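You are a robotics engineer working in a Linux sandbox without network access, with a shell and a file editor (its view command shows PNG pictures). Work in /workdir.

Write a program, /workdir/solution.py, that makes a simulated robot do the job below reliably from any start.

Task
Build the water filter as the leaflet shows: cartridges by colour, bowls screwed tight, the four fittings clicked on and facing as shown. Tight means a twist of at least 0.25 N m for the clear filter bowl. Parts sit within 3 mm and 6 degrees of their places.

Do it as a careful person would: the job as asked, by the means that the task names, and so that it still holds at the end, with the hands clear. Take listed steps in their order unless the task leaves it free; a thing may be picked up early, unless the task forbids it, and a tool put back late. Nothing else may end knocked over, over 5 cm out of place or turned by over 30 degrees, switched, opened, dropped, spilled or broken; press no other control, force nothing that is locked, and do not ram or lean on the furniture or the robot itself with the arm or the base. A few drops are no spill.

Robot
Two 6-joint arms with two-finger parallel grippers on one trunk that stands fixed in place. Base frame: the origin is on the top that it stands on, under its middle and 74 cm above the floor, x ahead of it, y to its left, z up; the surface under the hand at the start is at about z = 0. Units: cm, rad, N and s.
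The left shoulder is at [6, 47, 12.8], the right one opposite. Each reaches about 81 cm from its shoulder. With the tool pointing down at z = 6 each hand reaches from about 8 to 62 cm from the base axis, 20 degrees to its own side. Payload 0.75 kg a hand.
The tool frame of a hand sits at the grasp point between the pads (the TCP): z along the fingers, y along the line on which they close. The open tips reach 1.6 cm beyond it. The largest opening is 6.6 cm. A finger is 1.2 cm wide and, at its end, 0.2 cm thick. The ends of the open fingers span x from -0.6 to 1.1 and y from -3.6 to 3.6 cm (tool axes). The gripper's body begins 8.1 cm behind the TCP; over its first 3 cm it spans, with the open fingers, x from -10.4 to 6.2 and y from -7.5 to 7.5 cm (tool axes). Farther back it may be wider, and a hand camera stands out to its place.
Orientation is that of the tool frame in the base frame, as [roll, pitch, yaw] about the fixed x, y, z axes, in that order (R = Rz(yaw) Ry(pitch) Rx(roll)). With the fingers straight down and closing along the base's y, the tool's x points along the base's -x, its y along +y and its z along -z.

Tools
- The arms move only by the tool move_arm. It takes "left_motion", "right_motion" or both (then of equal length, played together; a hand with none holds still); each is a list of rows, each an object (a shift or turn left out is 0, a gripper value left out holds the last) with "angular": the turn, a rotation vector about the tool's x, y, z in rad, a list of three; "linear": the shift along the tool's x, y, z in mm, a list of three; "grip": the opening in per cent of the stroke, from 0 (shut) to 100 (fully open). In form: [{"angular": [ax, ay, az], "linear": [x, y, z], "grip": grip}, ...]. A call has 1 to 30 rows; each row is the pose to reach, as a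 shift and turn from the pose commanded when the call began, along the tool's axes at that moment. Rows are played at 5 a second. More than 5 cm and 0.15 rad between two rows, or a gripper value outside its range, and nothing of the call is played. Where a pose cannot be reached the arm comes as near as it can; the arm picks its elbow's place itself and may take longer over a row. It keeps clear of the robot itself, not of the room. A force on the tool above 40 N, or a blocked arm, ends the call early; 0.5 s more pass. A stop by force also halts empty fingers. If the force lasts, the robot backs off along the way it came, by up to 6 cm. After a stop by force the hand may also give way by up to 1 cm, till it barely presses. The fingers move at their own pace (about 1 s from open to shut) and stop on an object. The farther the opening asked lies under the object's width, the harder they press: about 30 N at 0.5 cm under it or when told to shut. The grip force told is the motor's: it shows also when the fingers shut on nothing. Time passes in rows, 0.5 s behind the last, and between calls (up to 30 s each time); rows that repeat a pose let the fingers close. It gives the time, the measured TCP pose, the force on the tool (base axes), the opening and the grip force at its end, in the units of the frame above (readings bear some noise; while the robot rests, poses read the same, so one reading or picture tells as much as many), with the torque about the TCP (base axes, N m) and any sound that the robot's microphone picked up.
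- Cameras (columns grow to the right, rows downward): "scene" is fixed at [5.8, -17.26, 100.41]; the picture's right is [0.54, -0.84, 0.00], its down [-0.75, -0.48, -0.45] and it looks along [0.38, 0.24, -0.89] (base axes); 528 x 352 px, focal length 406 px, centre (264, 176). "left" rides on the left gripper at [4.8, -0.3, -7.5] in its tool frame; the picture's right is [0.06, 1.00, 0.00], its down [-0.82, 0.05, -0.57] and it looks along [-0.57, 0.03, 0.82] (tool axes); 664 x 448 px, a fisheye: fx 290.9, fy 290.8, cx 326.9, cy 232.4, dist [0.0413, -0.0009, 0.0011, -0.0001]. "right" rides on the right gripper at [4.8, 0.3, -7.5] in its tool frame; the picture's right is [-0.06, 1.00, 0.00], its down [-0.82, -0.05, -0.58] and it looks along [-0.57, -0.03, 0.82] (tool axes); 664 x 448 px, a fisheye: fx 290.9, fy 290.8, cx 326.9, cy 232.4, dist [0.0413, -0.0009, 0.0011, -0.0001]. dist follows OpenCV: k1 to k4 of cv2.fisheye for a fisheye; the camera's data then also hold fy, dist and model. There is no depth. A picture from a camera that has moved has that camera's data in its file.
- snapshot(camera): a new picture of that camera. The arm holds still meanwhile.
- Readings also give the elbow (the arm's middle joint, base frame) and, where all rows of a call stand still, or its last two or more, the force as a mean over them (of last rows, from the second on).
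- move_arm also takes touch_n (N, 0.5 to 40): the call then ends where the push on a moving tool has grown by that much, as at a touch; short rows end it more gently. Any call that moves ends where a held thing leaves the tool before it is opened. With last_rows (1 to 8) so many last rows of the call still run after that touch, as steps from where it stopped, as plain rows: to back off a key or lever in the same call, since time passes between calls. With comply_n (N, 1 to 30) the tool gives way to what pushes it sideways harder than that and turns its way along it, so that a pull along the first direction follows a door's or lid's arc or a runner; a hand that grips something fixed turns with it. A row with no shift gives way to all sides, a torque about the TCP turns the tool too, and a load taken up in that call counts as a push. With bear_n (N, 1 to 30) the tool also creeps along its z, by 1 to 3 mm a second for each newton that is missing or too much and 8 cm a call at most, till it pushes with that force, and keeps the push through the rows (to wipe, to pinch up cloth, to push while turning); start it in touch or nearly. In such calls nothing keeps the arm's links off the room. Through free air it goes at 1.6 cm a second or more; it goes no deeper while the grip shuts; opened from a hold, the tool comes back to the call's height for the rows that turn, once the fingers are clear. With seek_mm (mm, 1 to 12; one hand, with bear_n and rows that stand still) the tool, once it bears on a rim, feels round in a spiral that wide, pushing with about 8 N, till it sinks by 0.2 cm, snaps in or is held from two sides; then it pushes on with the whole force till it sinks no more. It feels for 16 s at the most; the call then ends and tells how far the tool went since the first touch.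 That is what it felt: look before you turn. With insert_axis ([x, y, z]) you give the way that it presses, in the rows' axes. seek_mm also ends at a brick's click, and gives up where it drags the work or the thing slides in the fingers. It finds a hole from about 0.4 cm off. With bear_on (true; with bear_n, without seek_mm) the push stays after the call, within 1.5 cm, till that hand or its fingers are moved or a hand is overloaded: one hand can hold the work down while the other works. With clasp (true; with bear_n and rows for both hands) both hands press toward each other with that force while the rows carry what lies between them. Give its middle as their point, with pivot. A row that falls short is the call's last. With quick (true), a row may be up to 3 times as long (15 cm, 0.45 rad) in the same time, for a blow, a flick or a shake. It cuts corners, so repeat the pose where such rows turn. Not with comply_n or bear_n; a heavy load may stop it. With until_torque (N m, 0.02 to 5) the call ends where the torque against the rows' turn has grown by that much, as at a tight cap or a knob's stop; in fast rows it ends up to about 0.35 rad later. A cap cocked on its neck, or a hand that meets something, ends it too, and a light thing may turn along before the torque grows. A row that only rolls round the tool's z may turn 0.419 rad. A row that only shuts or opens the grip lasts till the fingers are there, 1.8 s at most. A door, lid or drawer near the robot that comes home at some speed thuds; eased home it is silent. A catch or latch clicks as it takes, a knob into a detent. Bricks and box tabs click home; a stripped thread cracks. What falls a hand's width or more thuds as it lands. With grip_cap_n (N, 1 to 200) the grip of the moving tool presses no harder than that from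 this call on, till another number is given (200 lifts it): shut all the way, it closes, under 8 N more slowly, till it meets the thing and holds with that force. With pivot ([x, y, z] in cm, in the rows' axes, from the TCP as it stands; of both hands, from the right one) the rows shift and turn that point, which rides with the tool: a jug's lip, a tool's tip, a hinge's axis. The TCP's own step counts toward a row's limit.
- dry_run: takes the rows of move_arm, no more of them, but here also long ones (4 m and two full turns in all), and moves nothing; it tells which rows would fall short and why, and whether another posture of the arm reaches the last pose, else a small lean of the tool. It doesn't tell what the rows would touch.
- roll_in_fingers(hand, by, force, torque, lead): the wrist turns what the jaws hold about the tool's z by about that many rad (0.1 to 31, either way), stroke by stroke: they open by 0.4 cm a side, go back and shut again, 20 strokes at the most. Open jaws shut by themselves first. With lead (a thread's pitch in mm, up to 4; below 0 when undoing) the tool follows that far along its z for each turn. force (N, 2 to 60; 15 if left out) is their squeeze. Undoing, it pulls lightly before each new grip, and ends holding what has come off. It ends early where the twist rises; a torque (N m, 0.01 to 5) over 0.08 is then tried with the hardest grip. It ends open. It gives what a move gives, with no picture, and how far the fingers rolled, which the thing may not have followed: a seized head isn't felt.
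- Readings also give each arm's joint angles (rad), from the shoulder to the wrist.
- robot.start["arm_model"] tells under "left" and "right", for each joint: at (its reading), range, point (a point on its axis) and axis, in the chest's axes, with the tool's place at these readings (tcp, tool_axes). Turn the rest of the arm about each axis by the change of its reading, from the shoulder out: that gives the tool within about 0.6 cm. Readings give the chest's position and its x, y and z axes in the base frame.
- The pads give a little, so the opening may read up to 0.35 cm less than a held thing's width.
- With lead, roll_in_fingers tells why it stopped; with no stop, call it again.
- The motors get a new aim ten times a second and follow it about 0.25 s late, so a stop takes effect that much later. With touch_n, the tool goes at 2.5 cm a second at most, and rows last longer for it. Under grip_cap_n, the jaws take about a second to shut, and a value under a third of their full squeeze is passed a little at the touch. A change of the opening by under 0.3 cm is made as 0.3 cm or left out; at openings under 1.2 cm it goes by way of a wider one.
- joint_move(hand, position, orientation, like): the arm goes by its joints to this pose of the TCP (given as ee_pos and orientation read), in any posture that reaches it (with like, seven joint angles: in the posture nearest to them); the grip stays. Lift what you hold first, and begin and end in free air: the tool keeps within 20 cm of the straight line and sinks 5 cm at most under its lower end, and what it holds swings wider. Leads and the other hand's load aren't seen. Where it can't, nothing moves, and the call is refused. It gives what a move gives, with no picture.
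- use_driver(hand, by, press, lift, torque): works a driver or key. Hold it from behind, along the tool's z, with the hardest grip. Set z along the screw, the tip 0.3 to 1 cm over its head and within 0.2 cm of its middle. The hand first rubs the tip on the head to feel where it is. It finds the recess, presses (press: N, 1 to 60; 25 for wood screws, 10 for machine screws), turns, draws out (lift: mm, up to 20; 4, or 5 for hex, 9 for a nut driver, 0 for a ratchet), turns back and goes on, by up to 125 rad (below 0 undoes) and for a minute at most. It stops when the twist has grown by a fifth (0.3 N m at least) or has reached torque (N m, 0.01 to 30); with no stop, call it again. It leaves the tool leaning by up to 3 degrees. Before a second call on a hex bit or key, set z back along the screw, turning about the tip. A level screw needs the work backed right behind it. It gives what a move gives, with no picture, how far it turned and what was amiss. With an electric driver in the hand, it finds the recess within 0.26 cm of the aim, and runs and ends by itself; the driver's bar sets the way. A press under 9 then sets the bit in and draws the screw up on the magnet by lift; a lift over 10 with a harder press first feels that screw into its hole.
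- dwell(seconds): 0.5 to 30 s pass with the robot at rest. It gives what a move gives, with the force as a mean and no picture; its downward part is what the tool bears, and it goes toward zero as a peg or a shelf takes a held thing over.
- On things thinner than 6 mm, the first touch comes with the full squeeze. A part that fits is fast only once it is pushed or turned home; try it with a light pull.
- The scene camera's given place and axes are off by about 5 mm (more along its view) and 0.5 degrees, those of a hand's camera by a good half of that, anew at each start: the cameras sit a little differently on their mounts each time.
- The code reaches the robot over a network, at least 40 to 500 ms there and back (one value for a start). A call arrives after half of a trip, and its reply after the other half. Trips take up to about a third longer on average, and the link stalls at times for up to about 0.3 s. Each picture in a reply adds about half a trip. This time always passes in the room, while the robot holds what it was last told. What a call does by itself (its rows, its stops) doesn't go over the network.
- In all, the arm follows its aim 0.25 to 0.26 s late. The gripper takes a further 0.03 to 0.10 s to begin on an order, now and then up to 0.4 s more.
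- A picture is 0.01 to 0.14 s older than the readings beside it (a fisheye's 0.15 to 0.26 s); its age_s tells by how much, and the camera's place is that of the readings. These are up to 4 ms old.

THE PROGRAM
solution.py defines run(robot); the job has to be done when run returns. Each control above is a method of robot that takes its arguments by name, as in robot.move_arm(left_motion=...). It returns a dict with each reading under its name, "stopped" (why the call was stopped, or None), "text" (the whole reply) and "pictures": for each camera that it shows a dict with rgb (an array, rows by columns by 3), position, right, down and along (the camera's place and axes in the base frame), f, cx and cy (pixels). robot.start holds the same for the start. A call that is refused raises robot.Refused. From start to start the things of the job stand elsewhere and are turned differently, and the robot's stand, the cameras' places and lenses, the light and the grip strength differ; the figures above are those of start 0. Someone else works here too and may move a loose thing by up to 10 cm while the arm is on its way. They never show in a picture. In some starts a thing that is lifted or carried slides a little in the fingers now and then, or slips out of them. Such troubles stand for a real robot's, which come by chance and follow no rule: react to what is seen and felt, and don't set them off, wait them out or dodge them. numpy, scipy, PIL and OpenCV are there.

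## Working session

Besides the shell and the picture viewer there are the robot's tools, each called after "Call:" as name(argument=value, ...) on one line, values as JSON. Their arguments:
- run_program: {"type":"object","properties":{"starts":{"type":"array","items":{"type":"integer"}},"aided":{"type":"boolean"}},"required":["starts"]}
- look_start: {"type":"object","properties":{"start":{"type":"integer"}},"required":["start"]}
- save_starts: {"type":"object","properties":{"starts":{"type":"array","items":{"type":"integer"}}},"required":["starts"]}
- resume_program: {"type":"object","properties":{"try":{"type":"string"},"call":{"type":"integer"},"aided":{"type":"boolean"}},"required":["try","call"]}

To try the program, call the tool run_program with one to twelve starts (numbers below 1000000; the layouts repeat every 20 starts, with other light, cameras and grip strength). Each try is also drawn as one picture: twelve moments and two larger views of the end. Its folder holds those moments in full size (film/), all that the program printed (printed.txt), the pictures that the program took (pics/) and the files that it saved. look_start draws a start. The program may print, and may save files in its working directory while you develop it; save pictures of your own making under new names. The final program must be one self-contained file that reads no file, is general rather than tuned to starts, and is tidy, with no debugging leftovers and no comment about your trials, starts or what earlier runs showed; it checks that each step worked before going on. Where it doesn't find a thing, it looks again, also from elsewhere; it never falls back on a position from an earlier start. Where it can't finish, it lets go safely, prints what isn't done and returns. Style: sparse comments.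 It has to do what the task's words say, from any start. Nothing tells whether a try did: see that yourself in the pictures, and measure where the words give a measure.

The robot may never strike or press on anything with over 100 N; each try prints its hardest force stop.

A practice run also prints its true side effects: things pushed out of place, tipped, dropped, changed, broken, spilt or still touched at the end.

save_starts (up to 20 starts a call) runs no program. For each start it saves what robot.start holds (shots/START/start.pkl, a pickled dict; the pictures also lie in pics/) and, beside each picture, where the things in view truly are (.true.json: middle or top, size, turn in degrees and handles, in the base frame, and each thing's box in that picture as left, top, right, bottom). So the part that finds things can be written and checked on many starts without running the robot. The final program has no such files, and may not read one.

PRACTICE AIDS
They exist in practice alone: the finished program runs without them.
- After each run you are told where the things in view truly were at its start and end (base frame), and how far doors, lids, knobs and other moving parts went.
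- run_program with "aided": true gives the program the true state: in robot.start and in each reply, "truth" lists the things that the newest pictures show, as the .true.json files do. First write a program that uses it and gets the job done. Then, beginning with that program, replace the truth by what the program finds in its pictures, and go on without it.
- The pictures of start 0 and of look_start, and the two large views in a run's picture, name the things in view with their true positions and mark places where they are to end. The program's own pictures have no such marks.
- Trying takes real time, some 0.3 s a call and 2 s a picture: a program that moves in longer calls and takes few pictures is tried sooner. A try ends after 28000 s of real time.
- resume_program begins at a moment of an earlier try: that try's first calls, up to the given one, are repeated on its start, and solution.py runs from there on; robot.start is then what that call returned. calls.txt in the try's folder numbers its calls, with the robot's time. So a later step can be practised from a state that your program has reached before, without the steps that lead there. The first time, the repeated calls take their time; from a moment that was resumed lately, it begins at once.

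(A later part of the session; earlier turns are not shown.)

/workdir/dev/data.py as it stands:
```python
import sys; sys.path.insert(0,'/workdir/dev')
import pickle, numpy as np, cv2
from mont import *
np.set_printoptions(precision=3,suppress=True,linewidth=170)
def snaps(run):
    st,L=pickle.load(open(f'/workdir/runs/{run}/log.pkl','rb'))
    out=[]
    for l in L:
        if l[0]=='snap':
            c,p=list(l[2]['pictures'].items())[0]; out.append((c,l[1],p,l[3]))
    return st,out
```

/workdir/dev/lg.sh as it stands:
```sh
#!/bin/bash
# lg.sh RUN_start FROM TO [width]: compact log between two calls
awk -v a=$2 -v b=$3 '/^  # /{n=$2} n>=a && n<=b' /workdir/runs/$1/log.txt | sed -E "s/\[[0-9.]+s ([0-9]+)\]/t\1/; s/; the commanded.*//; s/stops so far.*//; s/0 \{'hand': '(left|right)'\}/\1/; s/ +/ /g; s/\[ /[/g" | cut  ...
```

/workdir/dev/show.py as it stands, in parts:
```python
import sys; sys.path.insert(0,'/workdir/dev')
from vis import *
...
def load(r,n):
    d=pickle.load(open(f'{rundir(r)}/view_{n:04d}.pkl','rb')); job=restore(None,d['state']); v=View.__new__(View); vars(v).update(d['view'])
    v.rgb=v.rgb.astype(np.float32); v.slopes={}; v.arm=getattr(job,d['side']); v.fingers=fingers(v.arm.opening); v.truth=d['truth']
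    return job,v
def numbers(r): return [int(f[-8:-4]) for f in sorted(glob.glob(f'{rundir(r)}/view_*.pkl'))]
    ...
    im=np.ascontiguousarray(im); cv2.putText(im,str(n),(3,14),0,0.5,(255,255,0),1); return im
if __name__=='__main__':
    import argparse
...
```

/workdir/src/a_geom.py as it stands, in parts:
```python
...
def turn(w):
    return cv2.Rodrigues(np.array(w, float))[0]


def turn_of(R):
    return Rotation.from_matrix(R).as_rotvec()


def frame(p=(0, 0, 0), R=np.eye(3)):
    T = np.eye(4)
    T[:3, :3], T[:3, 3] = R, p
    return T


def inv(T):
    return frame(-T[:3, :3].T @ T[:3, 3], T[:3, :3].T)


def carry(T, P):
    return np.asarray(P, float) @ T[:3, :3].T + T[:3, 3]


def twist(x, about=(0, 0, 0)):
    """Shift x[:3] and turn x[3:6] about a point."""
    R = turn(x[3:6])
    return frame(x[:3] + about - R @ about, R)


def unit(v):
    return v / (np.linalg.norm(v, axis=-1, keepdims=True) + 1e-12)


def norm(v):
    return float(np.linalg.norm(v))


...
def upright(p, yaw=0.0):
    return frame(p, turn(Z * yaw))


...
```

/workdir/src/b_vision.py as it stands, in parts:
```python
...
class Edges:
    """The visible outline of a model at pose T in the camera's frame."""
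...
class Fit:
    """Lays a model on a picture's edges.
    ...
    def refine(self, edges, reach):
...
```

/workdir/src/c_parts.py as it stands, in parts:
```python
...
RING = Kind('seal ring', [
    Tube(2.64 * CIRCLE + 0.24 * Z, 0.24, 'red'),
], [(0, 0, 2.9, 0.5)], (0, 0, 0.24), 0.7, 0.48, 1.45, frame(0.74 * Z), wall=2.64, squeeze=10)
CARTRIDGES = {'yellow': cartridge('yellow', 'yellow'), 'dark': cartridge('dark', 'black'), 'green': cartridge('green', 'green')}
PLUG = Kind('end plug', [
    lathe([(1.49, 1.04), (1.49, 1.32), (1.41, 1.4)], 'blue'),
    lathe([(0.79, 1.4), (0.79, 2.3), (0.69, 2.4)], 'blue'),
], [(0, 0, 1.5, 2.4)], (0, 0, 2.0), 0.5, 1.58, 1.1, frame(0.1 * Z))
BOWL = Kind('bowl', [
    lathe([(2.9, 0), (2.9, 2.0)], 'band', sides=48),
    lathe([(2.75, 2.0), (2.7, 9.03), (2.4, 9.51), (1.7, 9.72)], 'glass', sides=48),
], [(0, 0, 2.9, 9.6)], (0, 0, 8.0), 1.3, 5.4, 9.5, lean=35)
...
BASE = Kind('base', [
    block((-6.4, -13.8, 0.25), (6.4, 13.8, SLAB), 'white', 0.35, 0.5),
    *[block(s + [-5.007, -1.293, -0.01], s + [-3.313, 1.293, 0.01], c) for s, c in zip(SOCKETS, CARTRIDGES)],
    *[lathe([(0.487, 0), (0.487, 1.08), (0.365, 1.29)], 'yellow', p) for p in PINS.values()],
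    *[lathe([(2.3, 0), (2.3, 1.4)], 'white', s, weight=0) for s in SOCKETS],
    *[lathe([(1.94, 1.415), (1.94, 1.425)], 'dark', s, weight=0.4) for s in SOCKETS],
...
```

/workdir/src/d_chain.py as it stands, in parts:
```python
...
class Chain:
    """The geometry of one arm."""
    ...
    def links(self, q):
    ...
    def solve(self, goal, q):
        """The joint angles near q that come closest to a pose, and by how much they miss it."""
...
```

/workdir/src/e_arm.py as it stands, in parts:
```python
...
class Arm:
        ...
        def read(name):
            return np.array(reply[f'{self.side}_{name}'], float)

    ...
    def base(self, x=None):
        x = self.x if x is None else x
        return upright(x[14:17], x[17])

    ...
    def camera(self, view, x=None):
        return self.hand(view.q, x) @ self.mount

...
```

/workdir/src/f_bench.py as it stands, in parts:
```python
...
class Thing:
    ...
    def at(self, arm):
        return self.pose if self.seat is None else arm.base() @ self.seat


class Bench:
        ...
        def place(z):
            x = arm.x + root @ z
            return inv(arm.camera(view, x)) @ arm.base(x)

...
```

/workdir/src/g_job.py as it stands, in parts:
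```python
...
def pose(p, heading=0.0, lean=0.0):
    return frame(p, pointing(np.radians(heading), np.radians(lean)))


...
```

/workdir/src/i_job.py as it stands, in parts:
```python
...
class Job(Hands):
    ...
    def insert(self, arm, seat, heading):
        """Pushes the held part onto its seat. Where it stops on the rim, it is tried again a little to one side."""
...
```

```bash
cd /workdir; for s in 1 2 3 4 5 6 7 8 9 10 11 12; do echo "== $s"; grep -n "left the tool" runs/027_start$s/log.txt | cut -c1-260; done; echo; dev/lg.sh 027_start11 984 1030 170 | grep -v "fit .* \(base\|fingers\)" | head -70
```

```text
== 1
== 2
== 3
== 4
== 5
== 6
== 7
1887:  # 786 [20.3s 1357] move_arm 10  [37.43, -12.2, 23.36] F [2.0, 3.3, 2.3] T [-0.02, 0.13, 0.01] o 0.0 26.1 stopped in row 8 (right hand): the held thing left the tool; the commanded pose is now the measured one stops so far: 4, the hardest at 52 N | stopp
== 8
175:  # 61 [5.0s 120] move_arm 6  [20.3, 14.09, 8.86] F [0.0, -8.9, -1.5] T [0.23, 0.0, 0.16] o 0.0 24.8 stopped in row 5 (right hand): the held thing left the tool; the commanded pose is now the measured one stopped in row 5 (right hand): the held thing left 
209:  # 76 [3.4s 143] move_arm 6  [19.29, 14.57, 9.25] F [-0.3, 1.0, 0.9] T [0.2, 0.11, 0.13] o 0.0 24.6 stopped in row 6 (right hand): the held thing left the tool; the commanded pose is now the measured one stopped in row 6 (right hand): the held thing left 
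1855:  # 742 [8.6s 1240] move_arm 9  [36.82, -15.19, 21.36] F [-4.5, -3.4, -3.2] T [0.3, -0.14, -0.01] o 0.0 23.7 stopped in row 6 (right hand): the held thing left the tool; the commanded pose is now the measured one stops so far: 1, the hardest at 40 N | sto
== 9
936:  # 332 [3.0s 497] move_arm 11  [34.49, -19.19, 21.88] F [-0.1, 1.0, 0.6] T [-0.02, 0.12, 0.0] o 0.0 25.6 stopped in row 7 (right hand): the held thing left the tool; the commanded pose is now the measured one stopped in row 7 (right hand): the held thing 
== 10
558:  # 226 [3.0s 403] move_arm 10  [43.72, 34.93, 17.12] F [0.8, -1.1, 0.0] T [0.09, 0.03, -0.02] o 0.0 18.8 stopped in row 5 (left hand): the held thing left the tool; the commanded pose is now the measured one stopped in row 5 (left hand): the held thing le
1460:  # 565 [11.1s 1055] move_arm 11  [41.72, 2.03, 21.09] F [5.0, -6.9, 4.5] T [0.24, 0.15, -0.02] o 0.85 0.0 stopped in row 6 (left hand): the held thing left the tool; the commanded pose is now the measured one stopped in row 6 (left hand): the held thing 
1670:  # 656 [6.0s 1216] move_arm 11  [29.54, 5.29, 22.05] F [3.4, 11.5, 5.6] T [-0.24, 0.06, -0.14] o 0.0 23.7 stopped in row 7 (right hand): the held thing left the tool; the commanded pose is now the measured one stopped in row 7 (right hand): the held thin
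== 11
162:  # 60 [3.2s 150] move_arm 25  [22.06, 17.33, 10.94] F [-1.1, -5.1, -1.4] T [0.26, 0.02, 0.08] o 0.0 0.1 stopped in row 1 (right hand): the held thing left the tool; the commanded pose is now the measured one stopped in row 1 (right hand): the held thing l
1251:  # 508 [3.0s 1013] move_arm 11  [42.65, -21.8, 20.47] F [1.0, -0.2, 0.3] T [0.13, -0.02, 0.03] o 0.0 26.5 stopped in row 6 (right hand): the held thing left the tool; the commanded pose is now the measured one stops so far: 2, the hardest at 41 N | stopp
1702:  # 699 [14.7s 1463] move_arm 10  [39.21, -2.44, 22.8] F [5.6, 9.4, 6.1] T [-0.28, 0.12, -0.08] o 0.0 23.6 stopped in row 7 (right hand): the held thing left the tool; the commanded pose is now the measured one stops so far: 4, the hardest at 41 N | stopp
2273:  # 980 [6.8s 1984] move_arm 16  [36.31, 10.9, 12.06] F [-3.4, 3.8, -5.9] T [-0.13, -0.22, -0.02] o 0.0 26.0 stopped in row 13 (left hand): the held thing left the tool; the commanded pose is now the measured one heard: thud | stops so far: 7, the hardest
== 12
1280:  # 506 [3.8s 925] move_arm 11  [39.82, -33.78, 20.98] F [-3.6, -2.3, -3.5] T [0.15, -0.17, 0.06] o 0.0 23.7 stopped in row 6 (right hand): the held thing left the tool; the commanded pose is now the measured one stops so far: 2, the hardest at 42 N | sto
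1479:  # 594 [15.7s 1078] move_arm 10  [37.75, -3.7, 22.37] F [3.7, 6.7, 4.9] T [-0.26, 0.06, -0.09] o 0.0 23.6 stopped in row 6 (right hand): the held thing left the tool; the commanded pose is now the measured one stops so far: 2, the hardest at 42 N | stopp

 # 984 t1990 snapshot left 235
 fit 984 inlet elbow 0.00 0 |x|=0.0 [0. 0. 0. 0. 0. 0.]
 # 985 t1993 move_arm 8 [26.74, 10.26, 19.85] F [-0.7, -0.9, -1.3] T [-0.13, 0.04, -0.01] o 0.0 25.9 
985 travel (left [26.7 10.57 19.5 ]) -> None
 # 986 t1993 snapshot left 236
 fit 986 bowl 0.26 26 |x|=0.7 [0.42 -0.54 -0.03 0.04 0.21 0. ]
 fit 986 bowl 0.25 26 |x|=0.4 [-0.18 0.31 -0.07 -0.03 0.25 0. ]
 fit 986 inlet elbow 0.00 0 |x|=0.0 [0. 0. 0. 0. 0. 0.]
 # 987 t1998 move_arm 11 [39.94, 10.64, 20.02] F [2.8, -2.1, 1.1] T [0.1, 0.2, -0.05] o 0.0 25.8 
987 travel (left [39.7 10.57 19.5 ]) -> None
 # 988 t1998 snapshot left 237
 fit 988 inlet elbow 0.45 5 |x|=0.1 [0.11 0. 0.01 0. 0.01 -0.05]
 fit 988 inlet elbow 0.00 0 |x|=0.0 [0. 0. 0. 0. 0. 0.]
 # 989 t2003 move_arm 10 [33.86, 19.3, 19.93] F [0.4, -0.6, -1.5] T [-0.17, -0.09, 0.0] o 0.0 25.9 
989 travel (left [33.7 19.57 19.5 ]) -> None
 # 990 t2003 snapshot left 238
 fit 990 inlet elbow 0.00 0 |x|=0.0 [0. 0. 0. 0. 0. 0.]
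 fit 990 inlet elbow 0.26 12 |x|=1.2 [0.83 0.35 -0.07 -0.04 0.03 -0.72]
 # 991 t2008 move_arm 15 [33.67, 1.39, 20.53] F [-8.8, 15.3, -8.8] T [-0.24, -0.07, 0.01] o 0.0 25.3 
991 travel (left [33.7 1.57 19.5 ]) -> None
 # 992 t2008 snapshot left 239
 fit 992 bowl 0.18 16 |x|=0.2 [-0.24 -0.02 -0.03 0. -0.03 0. ]
 fit 992 inlet elbow 0.00 0 |x|=0.0 [0. 0. 0. 0. 0. 0.]
 fit 992 inlet elbow 0.33 16 |x|=0.4 [-0.09 0.16 0.09 -0.02 0.01 -0.32]
992 refind (left inlet elbow[35.7 10.57 8.67]) -> None
!! 992 fit: Trouble no inlet elbow was found
SKIP 992 inlet elbow its pin no inlet elbow was found
 # 993 t2016 move_arm 26 [24.0, 35.42, 25.4] F [2.9, -0.3, 1.6] T [0.05, -0.01, 0.01] o 0.0 25.4 
993 travel (left [24. 36. 25.]) -> None
 # 994 t2016 snapshot scene 240
TRUTH [('water filter base', [37.4, -2.0, 3.3], -75.0, 0), ('red seal ring', [39.7, -1.4, 4.2], -113.0, 0), ('yellow filter cartridge', [37.5, 6.9, 7.5], -86.0, 0), ('blu
CHECKPOINT 0994 994 clock 2015.7
===== lever [-4.41 -4.3 2.6 ]
994 plan (lever[28.01 -12.04 0.83] [-4.41 -4.3 2.6 ] 2.10 100) -> (right 5 1.94 1.94)
 # 995 t2022 move_arm 25 [27.85, -10.89, 6.32] F [-0.6, -1.9, -3.2] T [0.12, -0.1, 0.05] o 3.78 0.1 
995 travel (right [28.28 -12.03 6.45]) -> None
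 # 996 t2022 snapshot right 241
 fit 996 lever 1.00 102 |x|=2.4 [-1.64 -0. 1.71 0.08 -0.09 0.09]
 # 997 t2024 joint_move right [26.29, -10.59, 7.03] F [4.8, 10.0, -1.8] T [0.05, 0.03, 0.0] o 3.78 0.0 
 # 998 t2026 joint_move right [27.03, -11.27, 6.57] F [-2.7, -3.2, 2.8] T [-0.18, 0.08, -0.02] o 3.78 0.0 
 # 999 t2027 joint_move right [26.26, -10.82, 6.54] F [-0.7, -2.0, -2.9] T [0.16, -0.16, 0.01] o 3.78 0.1 
999 settle ([26.97 -12.03 6.79] 0.20) -> False
 # 1000 t2030 move_arm 9 [26.99, -10.82, 3.71] F [3.5, 5.3, -0.3] T [-0.31, 0.06, 0.03] o 3.78 0.0 
 # 1001 t2030 snapshot right 242
 fit 1001 lever 0.94 113 |x|=0.4 [-0.11 -0.04 0.06 -0.25 0.24 -0.02]
 # 1002 t2032 joint_move right [27.87, -11.47, 3.95] F [4.7, 8.2, -4.6] T [0.31, -0.08, 0.03] o 3.78 0.0 
 # 1003 t2033 joint_move right [27.13, -11.05, 3.92] F [0.2, -0.9, -1.4] T [-0.05, -0.04, 0.01] o 3.78 0.1 
1003 settle ([26.95 -12.04 3.75] 0.20) -> True
 # 1004 t2034 joint_move right [27.79, -11.45, 3.33] F [0.3, 1.8, 4.5] T [-0.27, 0.18, -0.03] o 3.78 0.0 
 # 1005 t2036 joint_move right [27.29, -11.19, 3.22] F [-3.5, -3.5, -3.5] T [0.29, -0.17, 0.04] o 3.78 0.0 
 # 1006 t2037 joint_move right [26.33, -10.52, 3.48] F [4.2, 9.9, -2.7] T [-0.24, 0.13, -0.04] o 3.78 0.0 
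 # 1007 t2038 joint_move right [27.14, -11.23, 3.17] F [-2.8, -1.5, 1.7] T [0.28, -0.18, 0.06] o 3.78 0.1 
 # 1008 t2040 joint_move right [26.45, -10.86, 3.11] F [-0.2, -0.3, -1.3] T [0.1, -0.15, 0.07] o 3.78 0.1 
1008 settle ([26.95 -12.04 3.3 ] 0.08 [0. 0. 1.]) -> False
 # 1009 t2042 move_arm 3 {'grip_cap_n': 200} [26.44, -11.36, 3.11] F [-1.0, -6.8, 3.2] T [-0.29, 0.04, -0.05] o 1.43 33.1 
 # 1010 t2044 move_arm 7 [25.67, -10.88, 5.71] F [0.1, -0.3, 0.6] T [-0.06, 0.1, -0.03] o 0.58 33.8 
!! 1010 pick: Lost the lever left the fingers
 # 1011 t2046 move_arm 6 [25.51, -10.81, 9.95] F [0.2, 1.1, 0.3] T [-0.15, 0.15, -0.02] o 0.58 32.4 
 # 1012 t2048 joint_move right [25.0, -10.52, 9.93] F [1.0, 1.3, -1.9] T [0.06, -0.06, 0.02] o 0.58 33.0 
 # 1013 t2050 move_arm 9 [23.63, -10.35, 19.5] F [2.1, 4.9, 1.9] T [-0.08, 0.14, 0.0] o 0.58 32.6 
1013 travel (right [23.87 -11.42 19.5 ]) -> None
 # 1014 t2050 snapshot right 243
 fit 1014 bowl 0.22 8 |x|=0.5 [0.26 -0.4 0.1 0.05 0.03 0. ]
 fit 1014 bowl 0.20 18 |x|=0.5 [-0.09 0.4 -0.21 -0.03 -0.07 0. ]
 fit 1014 bowl 0.24 21 |x|=1.0 [-0.09 0.86 -0.42 -0.09 -0.04 0. ]
 fit 1014 inlet elbow 0.05 1 |x|=1.5 [1.45 0.28 0.3 -0.03 0.05 -0.03]
 fit 1014 inlet elbow 0.00 0 |x|=0.0 [0. 0. 0. 0. 0. 0.]
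 fit 1014 inlet elbow 0.15 2 |x|=0.7 [0.44 0.47 0.25 -0.01 0.01 0.04]
 # 1015 t2054 move_arm 7 [16.65, -10.52, 19.46] F [-0.9, 3.4, -0.6] T [-0.04, -0.05, -0.03] o 0.58 33.3 
1015 travel (right [16.87 -11.42 19.5 ]) -> None
```

```bash
cd /workdir; dev/lg.sh 027_start7 26 50 150 | grep "base\|fingers\|travel" | head -40; python3 dev/show.py 027_start7 22 24 27 29 31 33 35 38 -s 0.6 -c 4
```

```text
26 travel (right [33.29 -10.86 19. ]) -> None
 fit 27 fingers 0.72 98 |x|=3.7 [0.56 0.83 -1.58 -0.23 -0.91 3.11]
 fit 27 base 0.96 253 |x|=1.2 
28 travel (right [36.63 -9.41 17.97]) -> None
 fit 29 fingers 1.00 120 |x|=1.4 [-0.59 -0.12 1.23 -0.13 0.3 -0.1 ]
 fit 29 base 0.30 60 |x|=3.1 
30 travel (right [36.58 -1.41 17.97]) -> None
 fit 31 fingers 0.91 108 |x|=1.4 [-0.59 -0.1 1.23 -0.01 0.33 -0.21]
 fit 31 base 0.73 81 |x|=4.2 
32 travel (right [33.15 -12.51 17.89]) -> None
 fit 33 fingers 0.86 103 |x|=1.4 [-0.6 -0.1 1.21 -0.13 0.32 -0.14]
 fit 33 base 0.76 199 |x|=4.3 
35 travel (right [25.47 -9.13 17.95]) -> None
 fit 36 fingers 0.98 118 |x|=1.5 [-0.62 -0.12 1.23 -0.17 0.44 -0.17]
 fit 36 base 0.88 236 |x|=8.3 
37 travel (right [23.73 -9.87 18.98]) -> None
39 travel (right [24. -29.87 18.98]) -> None
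41 travel (right [36.03 -31.71 18.98]) -> None
 fit 38 base 0.87 152 |x|=2.1 
 fit 40 base 0.00 0 |x|=0.0 
 fit 42 base 0.20 32 |x|=4.2 
43 travel (right [24. -36. 25.]) -> None
44 travel (left [20.66 17.94 5.3 ]) -> None
 fit 45 base 0.00 0 |x|=0.0 
 fit 49 base 0.00 0 |x|=0.0 
```

View /workdir/v/a.png

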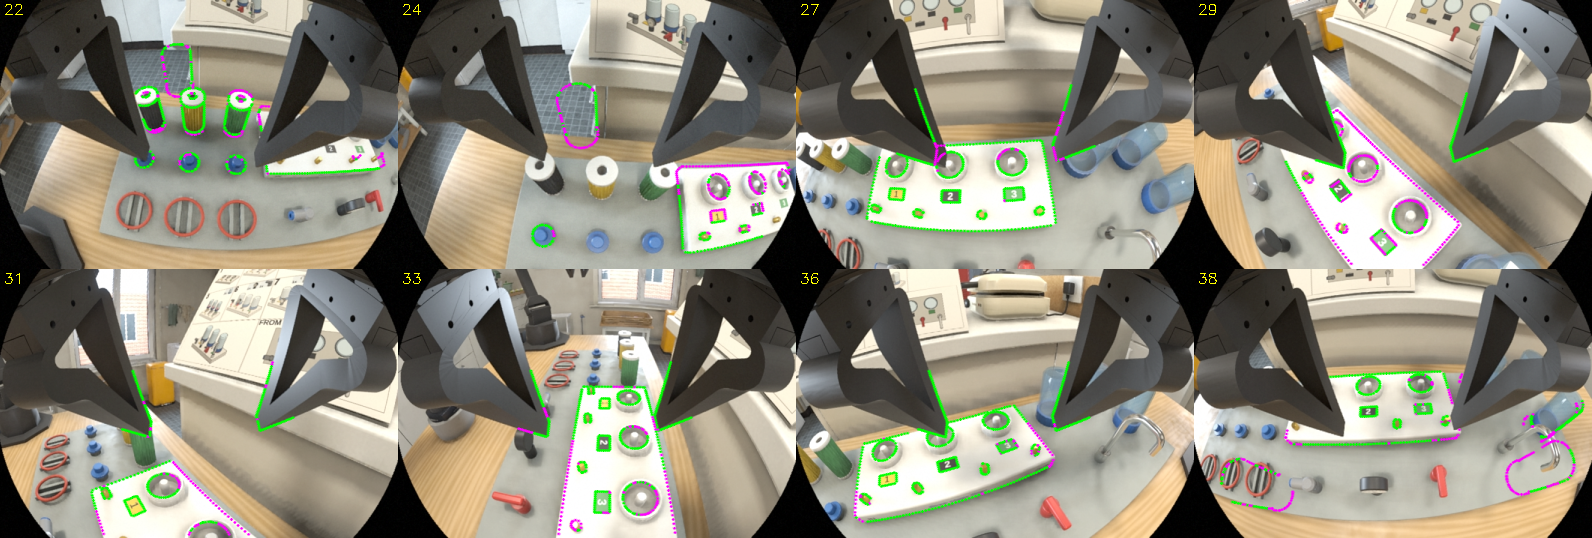

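```bash
cd /workdir; cat > dev/campose.py <<'EOF'
"""free camera poses from saved views against the true scene -> /tmp/cp_START.pkl"""
import sys; sys.path.insert(0,'/workdir/dev')
from show import *
import copy
def moved(p,T):
    q=copy.copy(p); R,t=T[:3,:3],T[:3,3]
    if isinstance(p,Tube): q.path=carry(T,p.path); q.along=p.along@R.T
    else:
        for k in ('points','centre','a','b'): setattr(q,k,carry(T,getattr(p,k)))
        n=p.planes[:,:3]@R.T; q.planes=np.c_[n,p.planes[:,3]-n@t]
    return q
def things(tr): return tr['things'] if isinstance(tr,dict) else tr
if __name__=='__main__':
  for s in sys.argv[1:]:
    r=f'027_start{s}'; N=numbers(r); out=[]
    known={}
    job,v=load(r,[n for n in N if n>43][0]); t0=job.things
    for n in N:
        if n>330 and n%3: continue
        job,v=load(r,n); arm=v.arm
        b=[t for t in things(v.truth) if 'base' in t['name']]
        if b and 'b' not in known: known['b']=b[0]
        if b and (norm(np.subtract(b[0]['centre'],known['b']['centre']))>0.15 or abs(b[0]['yaw']-known['b']['yaw'])>1.01): break
        B=upright([*known['b']['centre'][:2],1.0],job.left.x[17])
        if 'yaw' not in known:
            ys=[]
            for st in (load(r,[m for m in N if m>43][0])[1],):
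                pass
            known['yaw']=np.radians(known['b']['yaw']+90)
        B=upright([*known['b']['centre'][:2],1.0],known['yaw'])
        pieces=[moved(p,B) for p in BASE.pieces]
        for t in things(v.truth):
            c=np.array(t['centre']); k=None
            if t['tilt']>1: continue
            if 'ring' in t['name'] and abs(c[2]-2.0)<.06: k,z=RING,1.74
            if 'plug' in t['name'] and abs(c[2]-2.3)<.06: k,z=PLUG,1.1
            if 'cartridge' in t['name'] and abs(c[2]-4.9)<.06: k,z=[k for k in CARTRIDGES.values() if k.name.split()[0] in t['name']][0],1.0
            if 'bowl' in t['name'] and abs(c[2]-5.8)<.06: k,z=BOWL,1.0
            if k: pieces+=[moved(p,upright([c[0],c[1],z])) for p in k.pieces]
        cam=B@inv(arm.base())@arm.camera(v)
        others=[(v.fingers,inv(arm.mount))]+([(arm.held.kind.pieces,inv(arm.mount)@arm.hold)] if arm.held else [])
        seated=[(t.kind.pieces,B@t.seat) for t in job.things if t.seat is not None]
        best=None
        for sp in (0.3,1.0,2.0):
            S=sp*np.array([.6,.6,.6,.02,.02,.02])
            f=Fit(v,pieces,lambda x:twist(x*S)@inv(cam),6,lambda T:others+[(p,T@U) for p,U in seated])
            if best is None or f.share*f.count>best[0].share*best[0].count: best=f,S,f.place(f.x)
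            if f.share>0.85: break
        f,S,T=best
        if f.share>0.7 and f.count>40:
            cam=inv(T); S=np.array([.6,.6,.6,.02,.02,.02])*2; f.place=lambda x:twist(x*S)@inv(cam); f.x=np.zeros(6)
            e=Edges(v,pieces,T,others+[(p,T@U) for p,U in seated]); f.refine(e,2); T=f.place(f.x)
            out.append(dict(n=n,side=arm.side,q=v.q,cam=inv(T),cov=f.cov*np.outer(S,S),share=f.share,count=f.count,told=arm.told_mount,mount=arm.mount,held=arm.held.kind.name if arm.held else None,aim=arm.aim,B=B))
    pickle.dump(dict(views=out,chains={a.side:vars(a.chain) for a in job.arms}),open(f'/tmp/cp_{s}.pkl','wb')); print(s,len(out),n,flush=True)
EOF
python3 - <<'EOF'
import sys; sys.path.insert(0,'/workdir/dev')
from show import *
job,v=load('027_start7',24); print(v.truth[:3] if isinstance(v.truth,list) else v.truth); print(np.degrees(job.left.x[17]))
EOF
export OMP_NUM_THREADS=1 OPENBLAS_NUM_THREADS=1; (time python3 dev/campose.py 7 1 3 5 9 11) > /tmp/a.txt 2>&1 & (python3 dev/campose.py 8 2 4 6 10 12) > /tmp/b.txt 2>&1; wait; cat /tmp/a.txt /tmp/b.txt
```

```text
[{'name': 'water filter base', 'centre': [34.7, -3.4, 3.3], 'size': [27.6, 12.8, 4.5], 'yaw': -88.0, 'tilt': 0, 'foot_top_z': [1.0, 5.5]}, {'name': 'red seal ring', 'centre': [20.8, 29.7, 2.0], 'size': [5.7, 5.7, 0.4], 'yaw': -88.0, 'tilt': 0, 'foot_top_z': [1.8, 2.2]}, {'name': 'yellow filter cartridge', 'centre': [37.5, 22.7, 4.9], 'size': [3.7, 3.7, 7.8], 'yaw': -88.0, 'tilt': 0, 'foot_top_z': [1.0, 8.8]}]
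1.62278213136321
7 109 789
1 152 816
3 114 768
Traceback (most recent call last):
  File "/workdir/dev/campose.py", line 34, in <module>
    if t['tilt']>1: continue
       ~^^^^^^^^
KeyError: 'tilt'

real	1m46.701s
user	1m45.069s
sys	0m0.782s
8 112 462
2 131 803
4 103 639
6 138 760
10 116 564
12 102 597
```

```bash
cd /workdir; python3 - <<'EOF'
import re
s=open('dev/campose.py').read()
a=s.index("        B=upright([*known['b']['centre'][:2],1.0],job"); b=s.index("        pieces=[moved")
s=s[:a]+"""        if 'B' not in known: known['B']=kitframe(r,N)
        B=known['B']
"""+s[b:]
s=s.replace("if t['tilt']>1","if t.get('tilt',0)>1")
s=s.replace("if __name__=='__main__':","""def kitframe(r,N):
    T={}
    for n in N[:22]:
        for t in things(load(r,n)[1].truth): T[tuple(t['centre'])]=t
    b=[t for t in T.values() if 'base' in t['name']][0]; B=upright([*b['centre'][:2],1.0],np.radians(b['yaw']+90))
    ref=np.array([[0,0]]+[[x,y] for x in (-13,-4.5,3.5) for y in (18.5,26,33.5)]+[[3,-20],[3,-30],[-6,-33.5]],float)
    P=np.array([c[:2] for c,t in T.items() if any(w in t['name'] for w in ('base','ring','plug','cartridge','bowl'))])
    L=carry(inv(B),np.c_[P,np.ones(len(P))])[:,:2]; d=np.linalg.norm(L[:,None]-ref,axis=2); ok=d.min(1)<0.6; P,Q=P[ok],ref[d.argmin(1)][ok]
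    z=np.sum((P-P.mean(0))@[1,1j]*np.conj((Q-Q.mean(0))@[1,1j])); R=turn(Z*np.angle(z)); p=P.mean(0)-R[:2,:2]@Q.mean(0)
    print(r,'kit',p,np.degrees(np.angle(z)),len(P),np.abs(Q@R[:2,:2].T+p-P).max()); return frame([*p,1.0],R)
if __name__=='__main__':""")
open('dev/campose.py','w').write(s)
EOF
export OMP_NUM_THREADS=1 OPENBLAS_NUM_THREADS=1; (time python3 dev/campose.py 7 1 3 5 9 11) > /tmp/a.txt 2>&1 & (python3 dev/campose.py 8 2 4 6 10 12) > /tmp/b.txt 2>&1; wait; cat /tmp/a.txt /tmp/b.txt
```

```text
027_start7 kit [34.73 -3.42] 1.6338345800392629 15 0.10799633068746317
7 109 789
027_start1 kit [34.73 -2.49] -2.9696264717556278 14 0.20236668216956843
1 152 816
027_start3 kit [34.29 -3.59] -0.0466009963620143 14 0.30523161946904054
3 114 768
027_start5 kit [35.85 -3.47] 1.472519040876645 14 0.18065478020134762
5 125 712
027_start9 kit [31.41  0.44] 0.6894629634112757 15 0.3779974694910955
9 131 761
027_start11 kit [39.41 -2.48] 1.5430589729856024 15 0.1368345743354631
11 121 708

real	2m39.307s
user	2m36.938s
sys	0m1.105s
027_start8 kit [35.01 -4.5 ] 1.567037415036232 13 0.048821571335466274
8 113 462
027_start2 kit [39.75 -0.58] 1.6274933870488124 15 0.2410212138068566
2 131 803
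027_start4 kit [39.9   0.26] -2.0026983859249436 14 0.0530553809142873
4 102 639
027_start6 kit [39.84 -0.33] -1.4572982394426106 15 0.07376148538603644
6 138 760
027_start10 kit [39.52  1.42] -1.2125085236894662 14 0.04596314190627737
10 116 564
027_start12 kit [35.87 -3.85] 1.4638968887772188 14 0.29098916418212717
12 102 597
```

```bash
cd /workdir; cat > dev/regress.py <<'EOF'
import sys; sys.path.insert(0,'/workdir/dev')
from vis import *
np.set_printoptions(precision=1,suppress=True,linewidth=200)
def chain_of(d): c=Chain.__new__(Chain); vars(c).update(d); return c
def data(s,side):
    d=pickle.load(open(f'/tmp/cp_{s}.pkl','rb')); return chain_of(d['chains'][side]),[v for v in d['views'] if v['side']==side and v['share']>0.8]
def design(c,v,terms):
    """columns: effect on the camera's pose (camera axes) of each unknown"""
    q=v['q']; T,p,ax=c.links(q); C=T@v['told']; R=C[:3,:3].T
    def rot(a,at): return np.r_[R@np.cross(a,C[:3,3]-at),R@a]
    def sh(a): return np.r_[R@a,0,0,0]
    J=[rot(ax[k],p[k]) for k in range(6)]; cols={}
    L=c.load(q); mid=0.55*p[4]+0.45*T[:3,3]; Lw=[np.cross(mid-p[k],-0.077*Z)@ax[k] for k in (3,4,5)]
    cols['off']=[(j,.035) for j in J]; cols['mount']=[(e,s) for e,s in zip(np.eye(6),[.4]*3+[.01]*3)]
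    cols['sag']=[(J[1]*(L[0]-6),.003),(J[2]*(L[1]-3),.003)]
    cols['wsag']=[(J[3]*Lw[0],.02),(J[4]*(Lw[1]),.02)]
    cols['shift']=[(sh(a),1.) for a in np.eye(3)]
    cols['tilt']=[(rot(a,c.shoulder),.02) for a in (X,Y)]
    cols['scale']=[(J[k]*(q[k]-c.at[k]),.02) for k in range(6)]
    cols['sincos']=[(J[k]*f(q[k]),.02) for k in range(6) for f in (np.sin,np.cos)]
    cols['sincos2']=[(J[k]*f(2*q[k]),.02) for k in range(6) for f in (np.sin,np.cos)]
    cols['len']=[(sh(unit(p[2]-p[1])),.2),(sh(unit(p[4]-p[2])),.2)]
    cols['bend']=[(rot(np.cross(Z,unit((T[:3,3]-c.shoulder)*[1,1,0])),c.shoulder*[1,1,0])*(L[0]-6),.003)]
    cols['sign']=[(J[1]*np.sign(L[0]),.005),(J[3]*np.sign(Lw[0]),.005),(J[4]*np.sign(Lw[1]),.005)]
    cols['way']=[(J[k]*v.get('way',np.zeros(6))[k],.005) for k in range(6)]
    A=np.array([a*s for t in terms for a,s in cols[t]]).T
    return A,np.array([s for t in terms for a,s in cols[t]])
def fit(c,V,terms,floor=np.array([.02]*3+[.001]*3)):
    # two passes: the offsets are large, so linearise about the first
    q0=np.zeros(6)
    for it in range(3):
        A=[];b=[];W=[]
        for v in V:
            w={**v,'q':v['q']+q0}; a,S=design(c,w,terms); D=inv(c.pose(w['q'])@v['told'])@v['cam']
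            A.append(a); b.append(np.r_[D[:3,3],turn_of(D[:3,:3])]); W.append(np.linalg.cholesky(np.linalg.inv(v['cov']+np.diag(floor**2))).T)
        A,b,W=map(np.array,(A,b,W)); wt=np.ones(len(V)); pr=np.zeros(len(S)); pr[:6]=q0/S[:6]
        for _ in range(5):
            M=(wt[:,None,None]*W@A).reshape(-1,len(S)); y=(wt[:,None,None]*W@b[...,None]).ravel()
            x=np.linalg.solve(M.T@M+np.eye(len(S)),M.T@y-pr); r=b-A@x; chi=np.linalg.norm((W@r[...,None])[...,0],axis=1); wt=1/np.sqrt(1+(chi/5)**2)
        q0=q0+(x*S)[:6]
    x=x*S; x[:6]=q0
    return x,r,chi
if __name__=='__main__':
    sets=[['off','mount','sag','shift']]; b=sets[0]
    sets+=[b+[t] for t in ('tilt','wsag','scale','sincos','len','bend','sign')]+[b+['sincos','sincos2']]
    print([s[4:] for s in sets])
    for s in range(1,13):
        for side in ('left','right'):
            c,V=data(s,side); print(s,side,len(V),' '.join(f'{np.sqrt(np.mean(np.minimum(fit(c,V,t)[2],15)**2)):5.1f}' for t in sets))
EOF
OMP_NUM_THREADS=1 python3 dev/regress.py
```

```text
[[], ['tilt'], ['wsag'], ['scale'], ['sincos'], ['len'], ['bend'], ['sign'], ['sincos', 'sincos2']]
1 left 93   3.6   2.2   3.5   3.3   3.3   3.5   3.5   3.5   3.2
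1 right 52   1.8   1.5   1.7   1.6   1.6   1.7   1.7   1.8   1.5
2 left 95   2.0   1.9   2.0   1.8   1.8   1.9   2.0   2.0   1.8
2 right 33   2.8   2.5   2.8   2.5   2.4   2.7   2.7   2.8   2.3
3 left 84   2.4   2.3   2.3   2.1   2.1   2.4   2.4   2.4   2.0
3 right 26   2.1   1.5   2.1   2.1   2.0   2.1   2.1   2.0   1.9
4 left 54   2.5   2.4   2.5   2.4   2.3   2.5   2.5   2.5   2.3
4 right 22   1.8   1.7   1.7   1.5   1.3   1.6   1.8   1.8   1.2
5 left 90   2.4   2.0   2.4   2.3   2.3   2.4   2.4   2.4   2.2
5 right 28   2.4   2.3   2.4   2.3   2.2   2.3   2.3   2.4   2.1
6 left 107   2.7   2.6   2.6   2.6   2.6   2.6   2.7   2.7   2.5
6 right 27   3.5   3.5   3.4   3.0   2.9   3.3   3.3   3.5   2.8
7 left 78   2.7   2.6   2.6   2.6   2.6   2.7   2.7   2.7   2.5
7 right 28   2.2   1.8   2.1   2.0   2.0   2.1   2.2   2.1   1.9
8 left 77   3.5   3.0   3.4   3.2   3.1   3.4   3.4   3.5   3.1
8 right 32   4.7   4.3   4.7   4.6   4.5   4.6   4.6   4.7   4.4
9 left 94   2.7   2.7   2.7   2.6   2.4   2.7   2.7   2.7   2.4
9 right 32   1.8   1.8   1.7   1.7   1.7   1.8   1.8   1.8   1.6
10 left 96   2.5   2.3   2.4   2.4   2.4   2.5   2.5   2.5   2.3
10 right 16   2.0   1.8   1.8   1.6   1.4   1.8   1.9   1.8   1.4
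11 left 90   3.6   2.6   3.6   3.3   3.1   3.5   3.6   3.5   3.0
11 right 30   3.6   2.4   3.2   3.1   2.9   3.5   3.6   3.3   2.7
12 left 65   2.4   2.2   2.4   2.3   2.2   2.4   2.4   2.4   2.1
12 right 30   2.6   2.6   2.6   2.5   2.5   2.6   2.6   2.6   2.4
```

```bash
cd /workdir; cat > /tmp/r2.py <<'EOF'
exec(open('/workdir/dev/regress.py').read().split("if __name__")[0])
terms=['off','mount','sag','shift','tilt']
for s in range(1,13):
    for side in ('left','right'):
        c,V=data(s,side); x,r,chi=fit(c,V,terms)
        print(s,side[0],'off',x[:6]*1e3,'mnt',x[6:9]*10,x[9:12]*1e3,'sag',x[12:14]*1e3,'sh',x[14:17]*10,'tilt',x[17:19]*1e3,'| rms',np.median(np.abs(r),0)*1.48*[10,10,10,1e3,1e3,1e3])
c,V=data(7,'left'); x,r,chi=fit(c,V,terms)
for v,a,k in list(zip(V,r,chi))[:30]: print(v['n'],v['held'],np.round(v['q'],2),a*[10,10,10,1e3,1e3,1e3],round(k,1),round(v['share'],2),int(v['count']))
EOF
OMP_NUM_THREADS=1 python3 /tmp/r2.py
```

```text
1 l off [-17.8  -4.1  -7.7  57.    2.3  56.8] mnt [-0.5 -3.6  2.4] [ 8.9  0.9 -4.9] sag [-0.1 -0.3] sh [-0.9  2.9  0.1] tilt [-5.6  8.5] | rms [0.3 0.5 0.3 2.6 1.9 1. ]
1 r off [ -7.2  -7.   -3.9  24.3 -32.6   6.3] mnt [ 0.9 -4.4 -8. ] [-8.4  3.3  2.7] sag [-0.2 -0.1] sh [-7.7 -1.4 -1.2] tilt [-0.5  6.8] | rms [0.4 0.5 0.3 2.1 1.  1. ]
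2 l off [-18.1   0.4   5.5  57.6   7.9 -34.6] mnt [-0.2  0.   0.6] [-1.9 -3.1  1.3] sag [ 0.3 -0.8] sh [2.8 3.2 0.2] tilt [-7. -4.] | rms [0.2 0.4 0.3 2.8 1.  1.4]
2 r off [  3.3   1.3  -0.2  -7.1 -13.3  86.7] mnt [ 1.   0.1 -1.8] [-3.6  1.2  9.2] sag [ 0.2 -0.9] sh [-1.6  0.2 -1.9] tilt [-2.3 -5.3] | rms [0.3 0.4 0.3 1.8 2.4 3.1]
3 l off [  2.9   8.9   1.7  -5.9 -46.2  59.5] mnt [-0.   1.8 -0.1] [ 3.7  1.1 -5.1] sag [-0.2 -0.7] sh [-7.4  1.   1.6] tilt [-4.3 -5.6] | rms [0.4 0.5 0.4 3.2 2.1 1.5]
3 r off [ 14.3  -9.3   1.2 -41.5 -12.1 -11.8] mnt [-0.3  3.5 -0.3] [3.3 3.5 1.4] sag [ 0.1 -0.6] sh [-1.8  1.4  0.4] tilt [-4.2 10.4] | rms [0.4 0.3 0.3 1.6 1.1 1.5]
4 l off [ -2.6   5.9 -14.1  13.2   7.   23.5] mnt [-0.8 -1.7  1.4] [ 4.6 -0.1 -2.1] sag [-0.3 -0.8] sh [-2.9  1.9 -0.3] tilt [-0.8  1.8] | rms [0.4 0.6 0.2 3.2 1.6 1.7]
4 r off [  1.6   3.6  -1.4 -22.6  43.5   4.6] mnt [ 1.  -1.1  0.9] [-3.8  5.5  4. ] sag [-0.3 -2.2] sh [8.1 2.6 1.7] tilt [-4.6  0.7] | rms [0.2 0.3 0.3 2.6 0.6 0.6]
5 l off [  8.5   5.9   3.2 -29.5  -7.4  15.5] mnt [-1.8 -2.2 -5.5] [ 0.4 -0.2 -1. ] sag [-0.  -0.4] sh [-0.3 -1.1  0.7] tilt [-2.  -7.1] | rms [0.3 0.5 0.3 2.7 1.3 1. ]
5 r off [  30.3   -8.2   -1.8 -101.3   13.6   14.2] mnt [0.5 3.  2.3] [-2.6 -1.7  0. ] sag [-0.2 -0.4] sh [ 2.   4.7 -1.6] tilt [-8.3  7.3] | rms [0.4 0.2 0.2 1.8 3.  3.1]
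6 l off [ 19.6   2.6  -2.6 -59.6  -7.   -9.7] mnt [2.1 1.4 4. ] [2.1 1.5 1.3] sag [-0.1 -0.3] sh [-1.6 -2.7  0.3] tilt [ 1.2 -1.2] | rms [0.4 0.4 0.4 2.2 1.5 1.8]
6 r off [ 22.1  -7.1  -4.6 -54.9 -39.8 -50.4] mnt [ 0.9 -1.1 -1.9] [ 2.2  7.1 -0.4] sag [ 0.8 -1.1] sh [-7.   2.6 -3.3] tilt [-3.3  3.2] | rms [0.6 0.7 0.9 3.8 3.9 2.5]
7 l off [  7.7  10.6  -4.  -21.1 -10.2  11.7] mnt [ 0.2  0.4 -3.8] [ 3.2 -2.6 -3.1] sag [-0.2  0.2] sh [-2.1 -0.3  0.8] tilt [-4.4 -4.8] | rms [0.3 0.4 0.3 2.1 2.2 1.7]
7 r off [-13.3   2.3   6.3  43.2 -23.4 -50.9] mnt [ 1.1  0.2 -2.7] [ 1.9  0.  -5.5] sag [-0.4  1.6] sh [-2.9 -1.   2.2] tilt [-3.4 -4.3] | rms [0.4 0.2 0.2 1.9 1.3 0.8]
8 l off [-13.5  10.9   2.7  41.9 -15.3 -77.5] mnt [-1.  -0.9  2.1] [ 5.8 -8.6  2.1] sag [-0.2  0.3] sh [-2.8  2.8  1. ] tilt [ -5.9 -11. ] | rms [0.3 0.6 0.3 3.8 2.  1.7]
8 r off [ 25.4   7.6  -5.3 -70.7   5.5  47.1] mnt [-0.7  0.7  1.7] [ 2.2 -0.4  4.6] sag [-0.4  0.1] sh [0.3 2.2 0.9] tilt [-7.6 -5.7] | rms [0.7 0.9 0.5 3.6 2.2 1.7]
9 l off [  6.4   6.   -4.1 -18.3  -1.8 -14.8] mnt [1.4 1.5 2.9] [-0.9 -2.7 -0.9] sag [-0.2  0.4] sh [-0.5 -0.4  0.3] tilt [-4.1 -1.4] | rms [0.3 0.5 0.4 2.3 2.1 1.1]
9 r off [-3.4  1.2 -3.2 12.7 29.9 28.3] mnt [2.  2.7 0.1] [-0.5 -0.3  1.9] sag [-0.2 -0.1] sh [ 5.1 -1.1 -1. ] tilt [-0.6 -0.1] | rms [0.3 0.3 0.3 2.2 1.7 1.2]
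10 l off [  3.6   1.    4.5 -12.4   3.3  -0.2] mnt [ 3.  -1.   2.8] [ 3.7  0.8 -0.5] sag [ 0.  -0.7] sh [ 1.5 -0.4  0.5] tilt [ 0.5 -3.1] | rms [0.4 0.5 0.3 3.1 1.3 1. ]
10 r off [-10.1   5.1  -8.6  24.7 -16.8  66.1] mnt [-1.2  2.2  0.8] [-2.9 -5.1  3.5] sag [-0.4 -0.7] sh [-6.  -0.1 -1.1] tilt [-1.8 -3. ] | rms [0.3 0.5 0.3 2.  1.5 1.2]
11 l off [ 15.3  12.    5.8 -48.9   0.2  46.9] mnt [4.2 2.  1.4] [ 8.1  4.8 -2.8] sag [-0.3  0.1] sh [ 2.  -1.8  0.9] tilt [ -3.1 -13.1] | rms [0.5 0.4 0.3 1.8 1.5 1.9]
11 r off [ -6.7  15.3  -2.6  20.8  47.7 -86.5] mnt [ 0.2 -1.4  5.8] [-4.8 -0.3 -8.9] sag [-0.3 -3.5] sh [ 8.8 -1.2 -0.8] tilt [  6.2 -12.5] | rms [0.3 0.4 0.4 2.5 1.9 1.9]
12 l off [  8.9  -1.4  -2.6 -19.8  42.9  -0.4] mnt [ 3.1 -0.4  5.2] [ 0.6  0.9 -0.5] sag [-0.2  0.2] sh [8.3 1.8 0.6] tilt [-2.2  4. ] | rms [0.4 0.4 0.5 2.8 1.6 1.3]
12 r off [-19.5   0.5   4.4  60.6   1.1  56.1] mnt [1.1 2.7 7.3] [-3.3 -5.8  1.1] sag [-0.3 -1. ] sh [ 1.  -2.8  0.6] tilt [ 1.7 -0.6] | rms [0.2 0.5 0.4 3.2 1.  1.3]
7 None [1.  0.5 0.9 0.  1.7 1. ] [ 0.5 -0.2 -0.6  0.5  1.2  1. ] 3.6 0.89 600
9 None [1.  0.6 0.9 0.  1.7 1. ] [ 0.1 -0.5 -0.2 -2.4 -0.8 -0.4] 1.3 0.89 612
11 None [1.  0.6 0.8 0.  1.6 0.1] [-0.   2.3 -2.3 -3.1 -2.3 -3.1] 11.9 0.94 262
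13 None [ 1.1  0.5  1.1 -0.1  0.9  0.1] [-0.   1.2 -0.3  3.   1.6 -1.6] 2.0 0.91 198
15 None [ 0.9  0.3  1.3  0.2  1.3 -0.7] [ 0.2  0.3 -0.2  0.8 -1.8 -4. ] 2.3 0.95 362
18 None [ 1.3  0.6  1.  -0.3  1.7  1.6] [-0.1 -0.7 -0.  -2.8  0.8 -0.5] 1.8 0.87 676
20 None [1.2 0.5 0.9 0.  1.7 1.2] [-0.1 -0.6  0.1 -3.2  0.1 -0.7] 1.7 0.82 433
22 None [ 1.  -0.1  1.8  0.   1.4  1. ] [ 0.2 -0.   0.  -0.1 -0.5 -0.4] 0.5 0.95 801
24 None [0.7 0.1 1.6 0.  1.5 0.7] [ 0.4  0.8  0.2  4.3 -1.  -0. ] 1.9 0.93 493
45 None [ 1.5  0.1  2.3 -0.9  1.   2.1] [ 0.1 -0.1  0.1  0.8  0.8 -0.9] 1.6 0.94 813
49 None [ 1.5  0.1  2.3 -0.9  0.9  2.2] [ 0.1  0.2  0.1  1.7  0.9 -0.7] 1.8 0.94 537
57 seal ring [ 1.5  0.1  2.3 -0.9  1.   2.1] [ 0.   0.1  0.1 -0.8  0.7 -0.6] 1.3 0.88 442
60 seal ring [ 1.1  0.7  1.1 -0.1  0.6  0.2] [-0.3 -0.  -0.1 -2.9  0.7  2.6] 1.6 0.95 183
66 seal ring [ 1.1  0.7  1.1 -0.1  0.6  0.2] [-0.2  0.1 -0.1 -2.8  1.2  2.3] 1.7 0.93 184
72 seal ring [ 1.1  0.7  1.1 -0.2  0.6  0.3] [-0.2 -0.   0.  -5.6  0.5  2.8] 2.7 0.9 189
78 seal ring [ 1.1  0.7  1.1 -0.2  0.6  0.3] [-0.3 -0.2 -0.1 -2.   1.4  2.2] 1.4 0.95 184
86 None [ 1.1  0.7  1.1 -0.2  0.6  0.3] [-0.1  0.1 -0.4 -0.8  1.7  1.7] 1.6 0.92 212
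88 None [ 1.1  0.7  1.1 -0.2  0.7  0.3] [-0.5  0.  -0.1  0.4  2.6  0.3] 1.8 0.9 221
96 None [ 1.1  0.7  1.1 -0.2  0.7  0.3] [ 0.3  0.2 -0.2 -1.   3.4  3.9] 4.4 0.9 243
98 None [ 1.1  0.7  1.1 -0.2  0.7  0.3] [-0.2 -0.2 -0.1 -1.5  3.1  1.4] 1.9 0.9 227
130 None [ 1.5 -0.1  2.4 -0.8  1.1  2.3] [ 0.3  0.2 -0.1 -0.1 -3.2  0.5] 2.6 0.94 666
134 None [ 1.5  0.   2.5 -0.9  1.   2.4] [ 0.9  0.2 -0.3  1.2 -4.4 -0.9] 3.6 0.96 377
142 seal ring [ 1.5 -0.1  2.5 -0.8  1.   2.3] [-0.1  0.1  0.   1.2 -1.   0.6] 1.3 0.89 348
146 seal ring [ 1.1  0.7  1.1 -0.1  0.6  0.2] [-0.5 -0.4 -0.3 -1.1  0.5 -0.5] 3.2 0.93 183
152 seal ring [ 1.1  0.7  1.1 -0.1  0.6  0.2] [ 0.  -0.3 -0.1 -3.5  1.9  5.1] 3.3 0.95 190
159 None [ 1.1  0.7  1.1 -0.1  0.6  0.2] [-0.3  0.3 -0.5 -1.2  1.8  2. ] 2.4 0.97 234
161 None [ 1.1  0.7  1.1 -0.2  0.7  0.3] [-0.3 -0.2 -0.4  0.9  3.1  1.2] 2.5 0.9 218
167 None [ 1.1  0.7  1.1 -0.2  0.7  0.3] [-0.2 -0.  -0.5 -0.3  2.9  0.5] 2.3 0.91 242
169 None [ 1.1  0.7  1.1 -0.2  0.7  0.3] [-0.3 -0.  -0.3  0.6  3.4  0.7] 1.8 0.9 215
193 None [ 1.  -0.4  2.6 -0.3  0.8  1.2] [ 0.3 -0.1 -0.1  1.1 -0.9  3.2] 3.0 0.93 325
```

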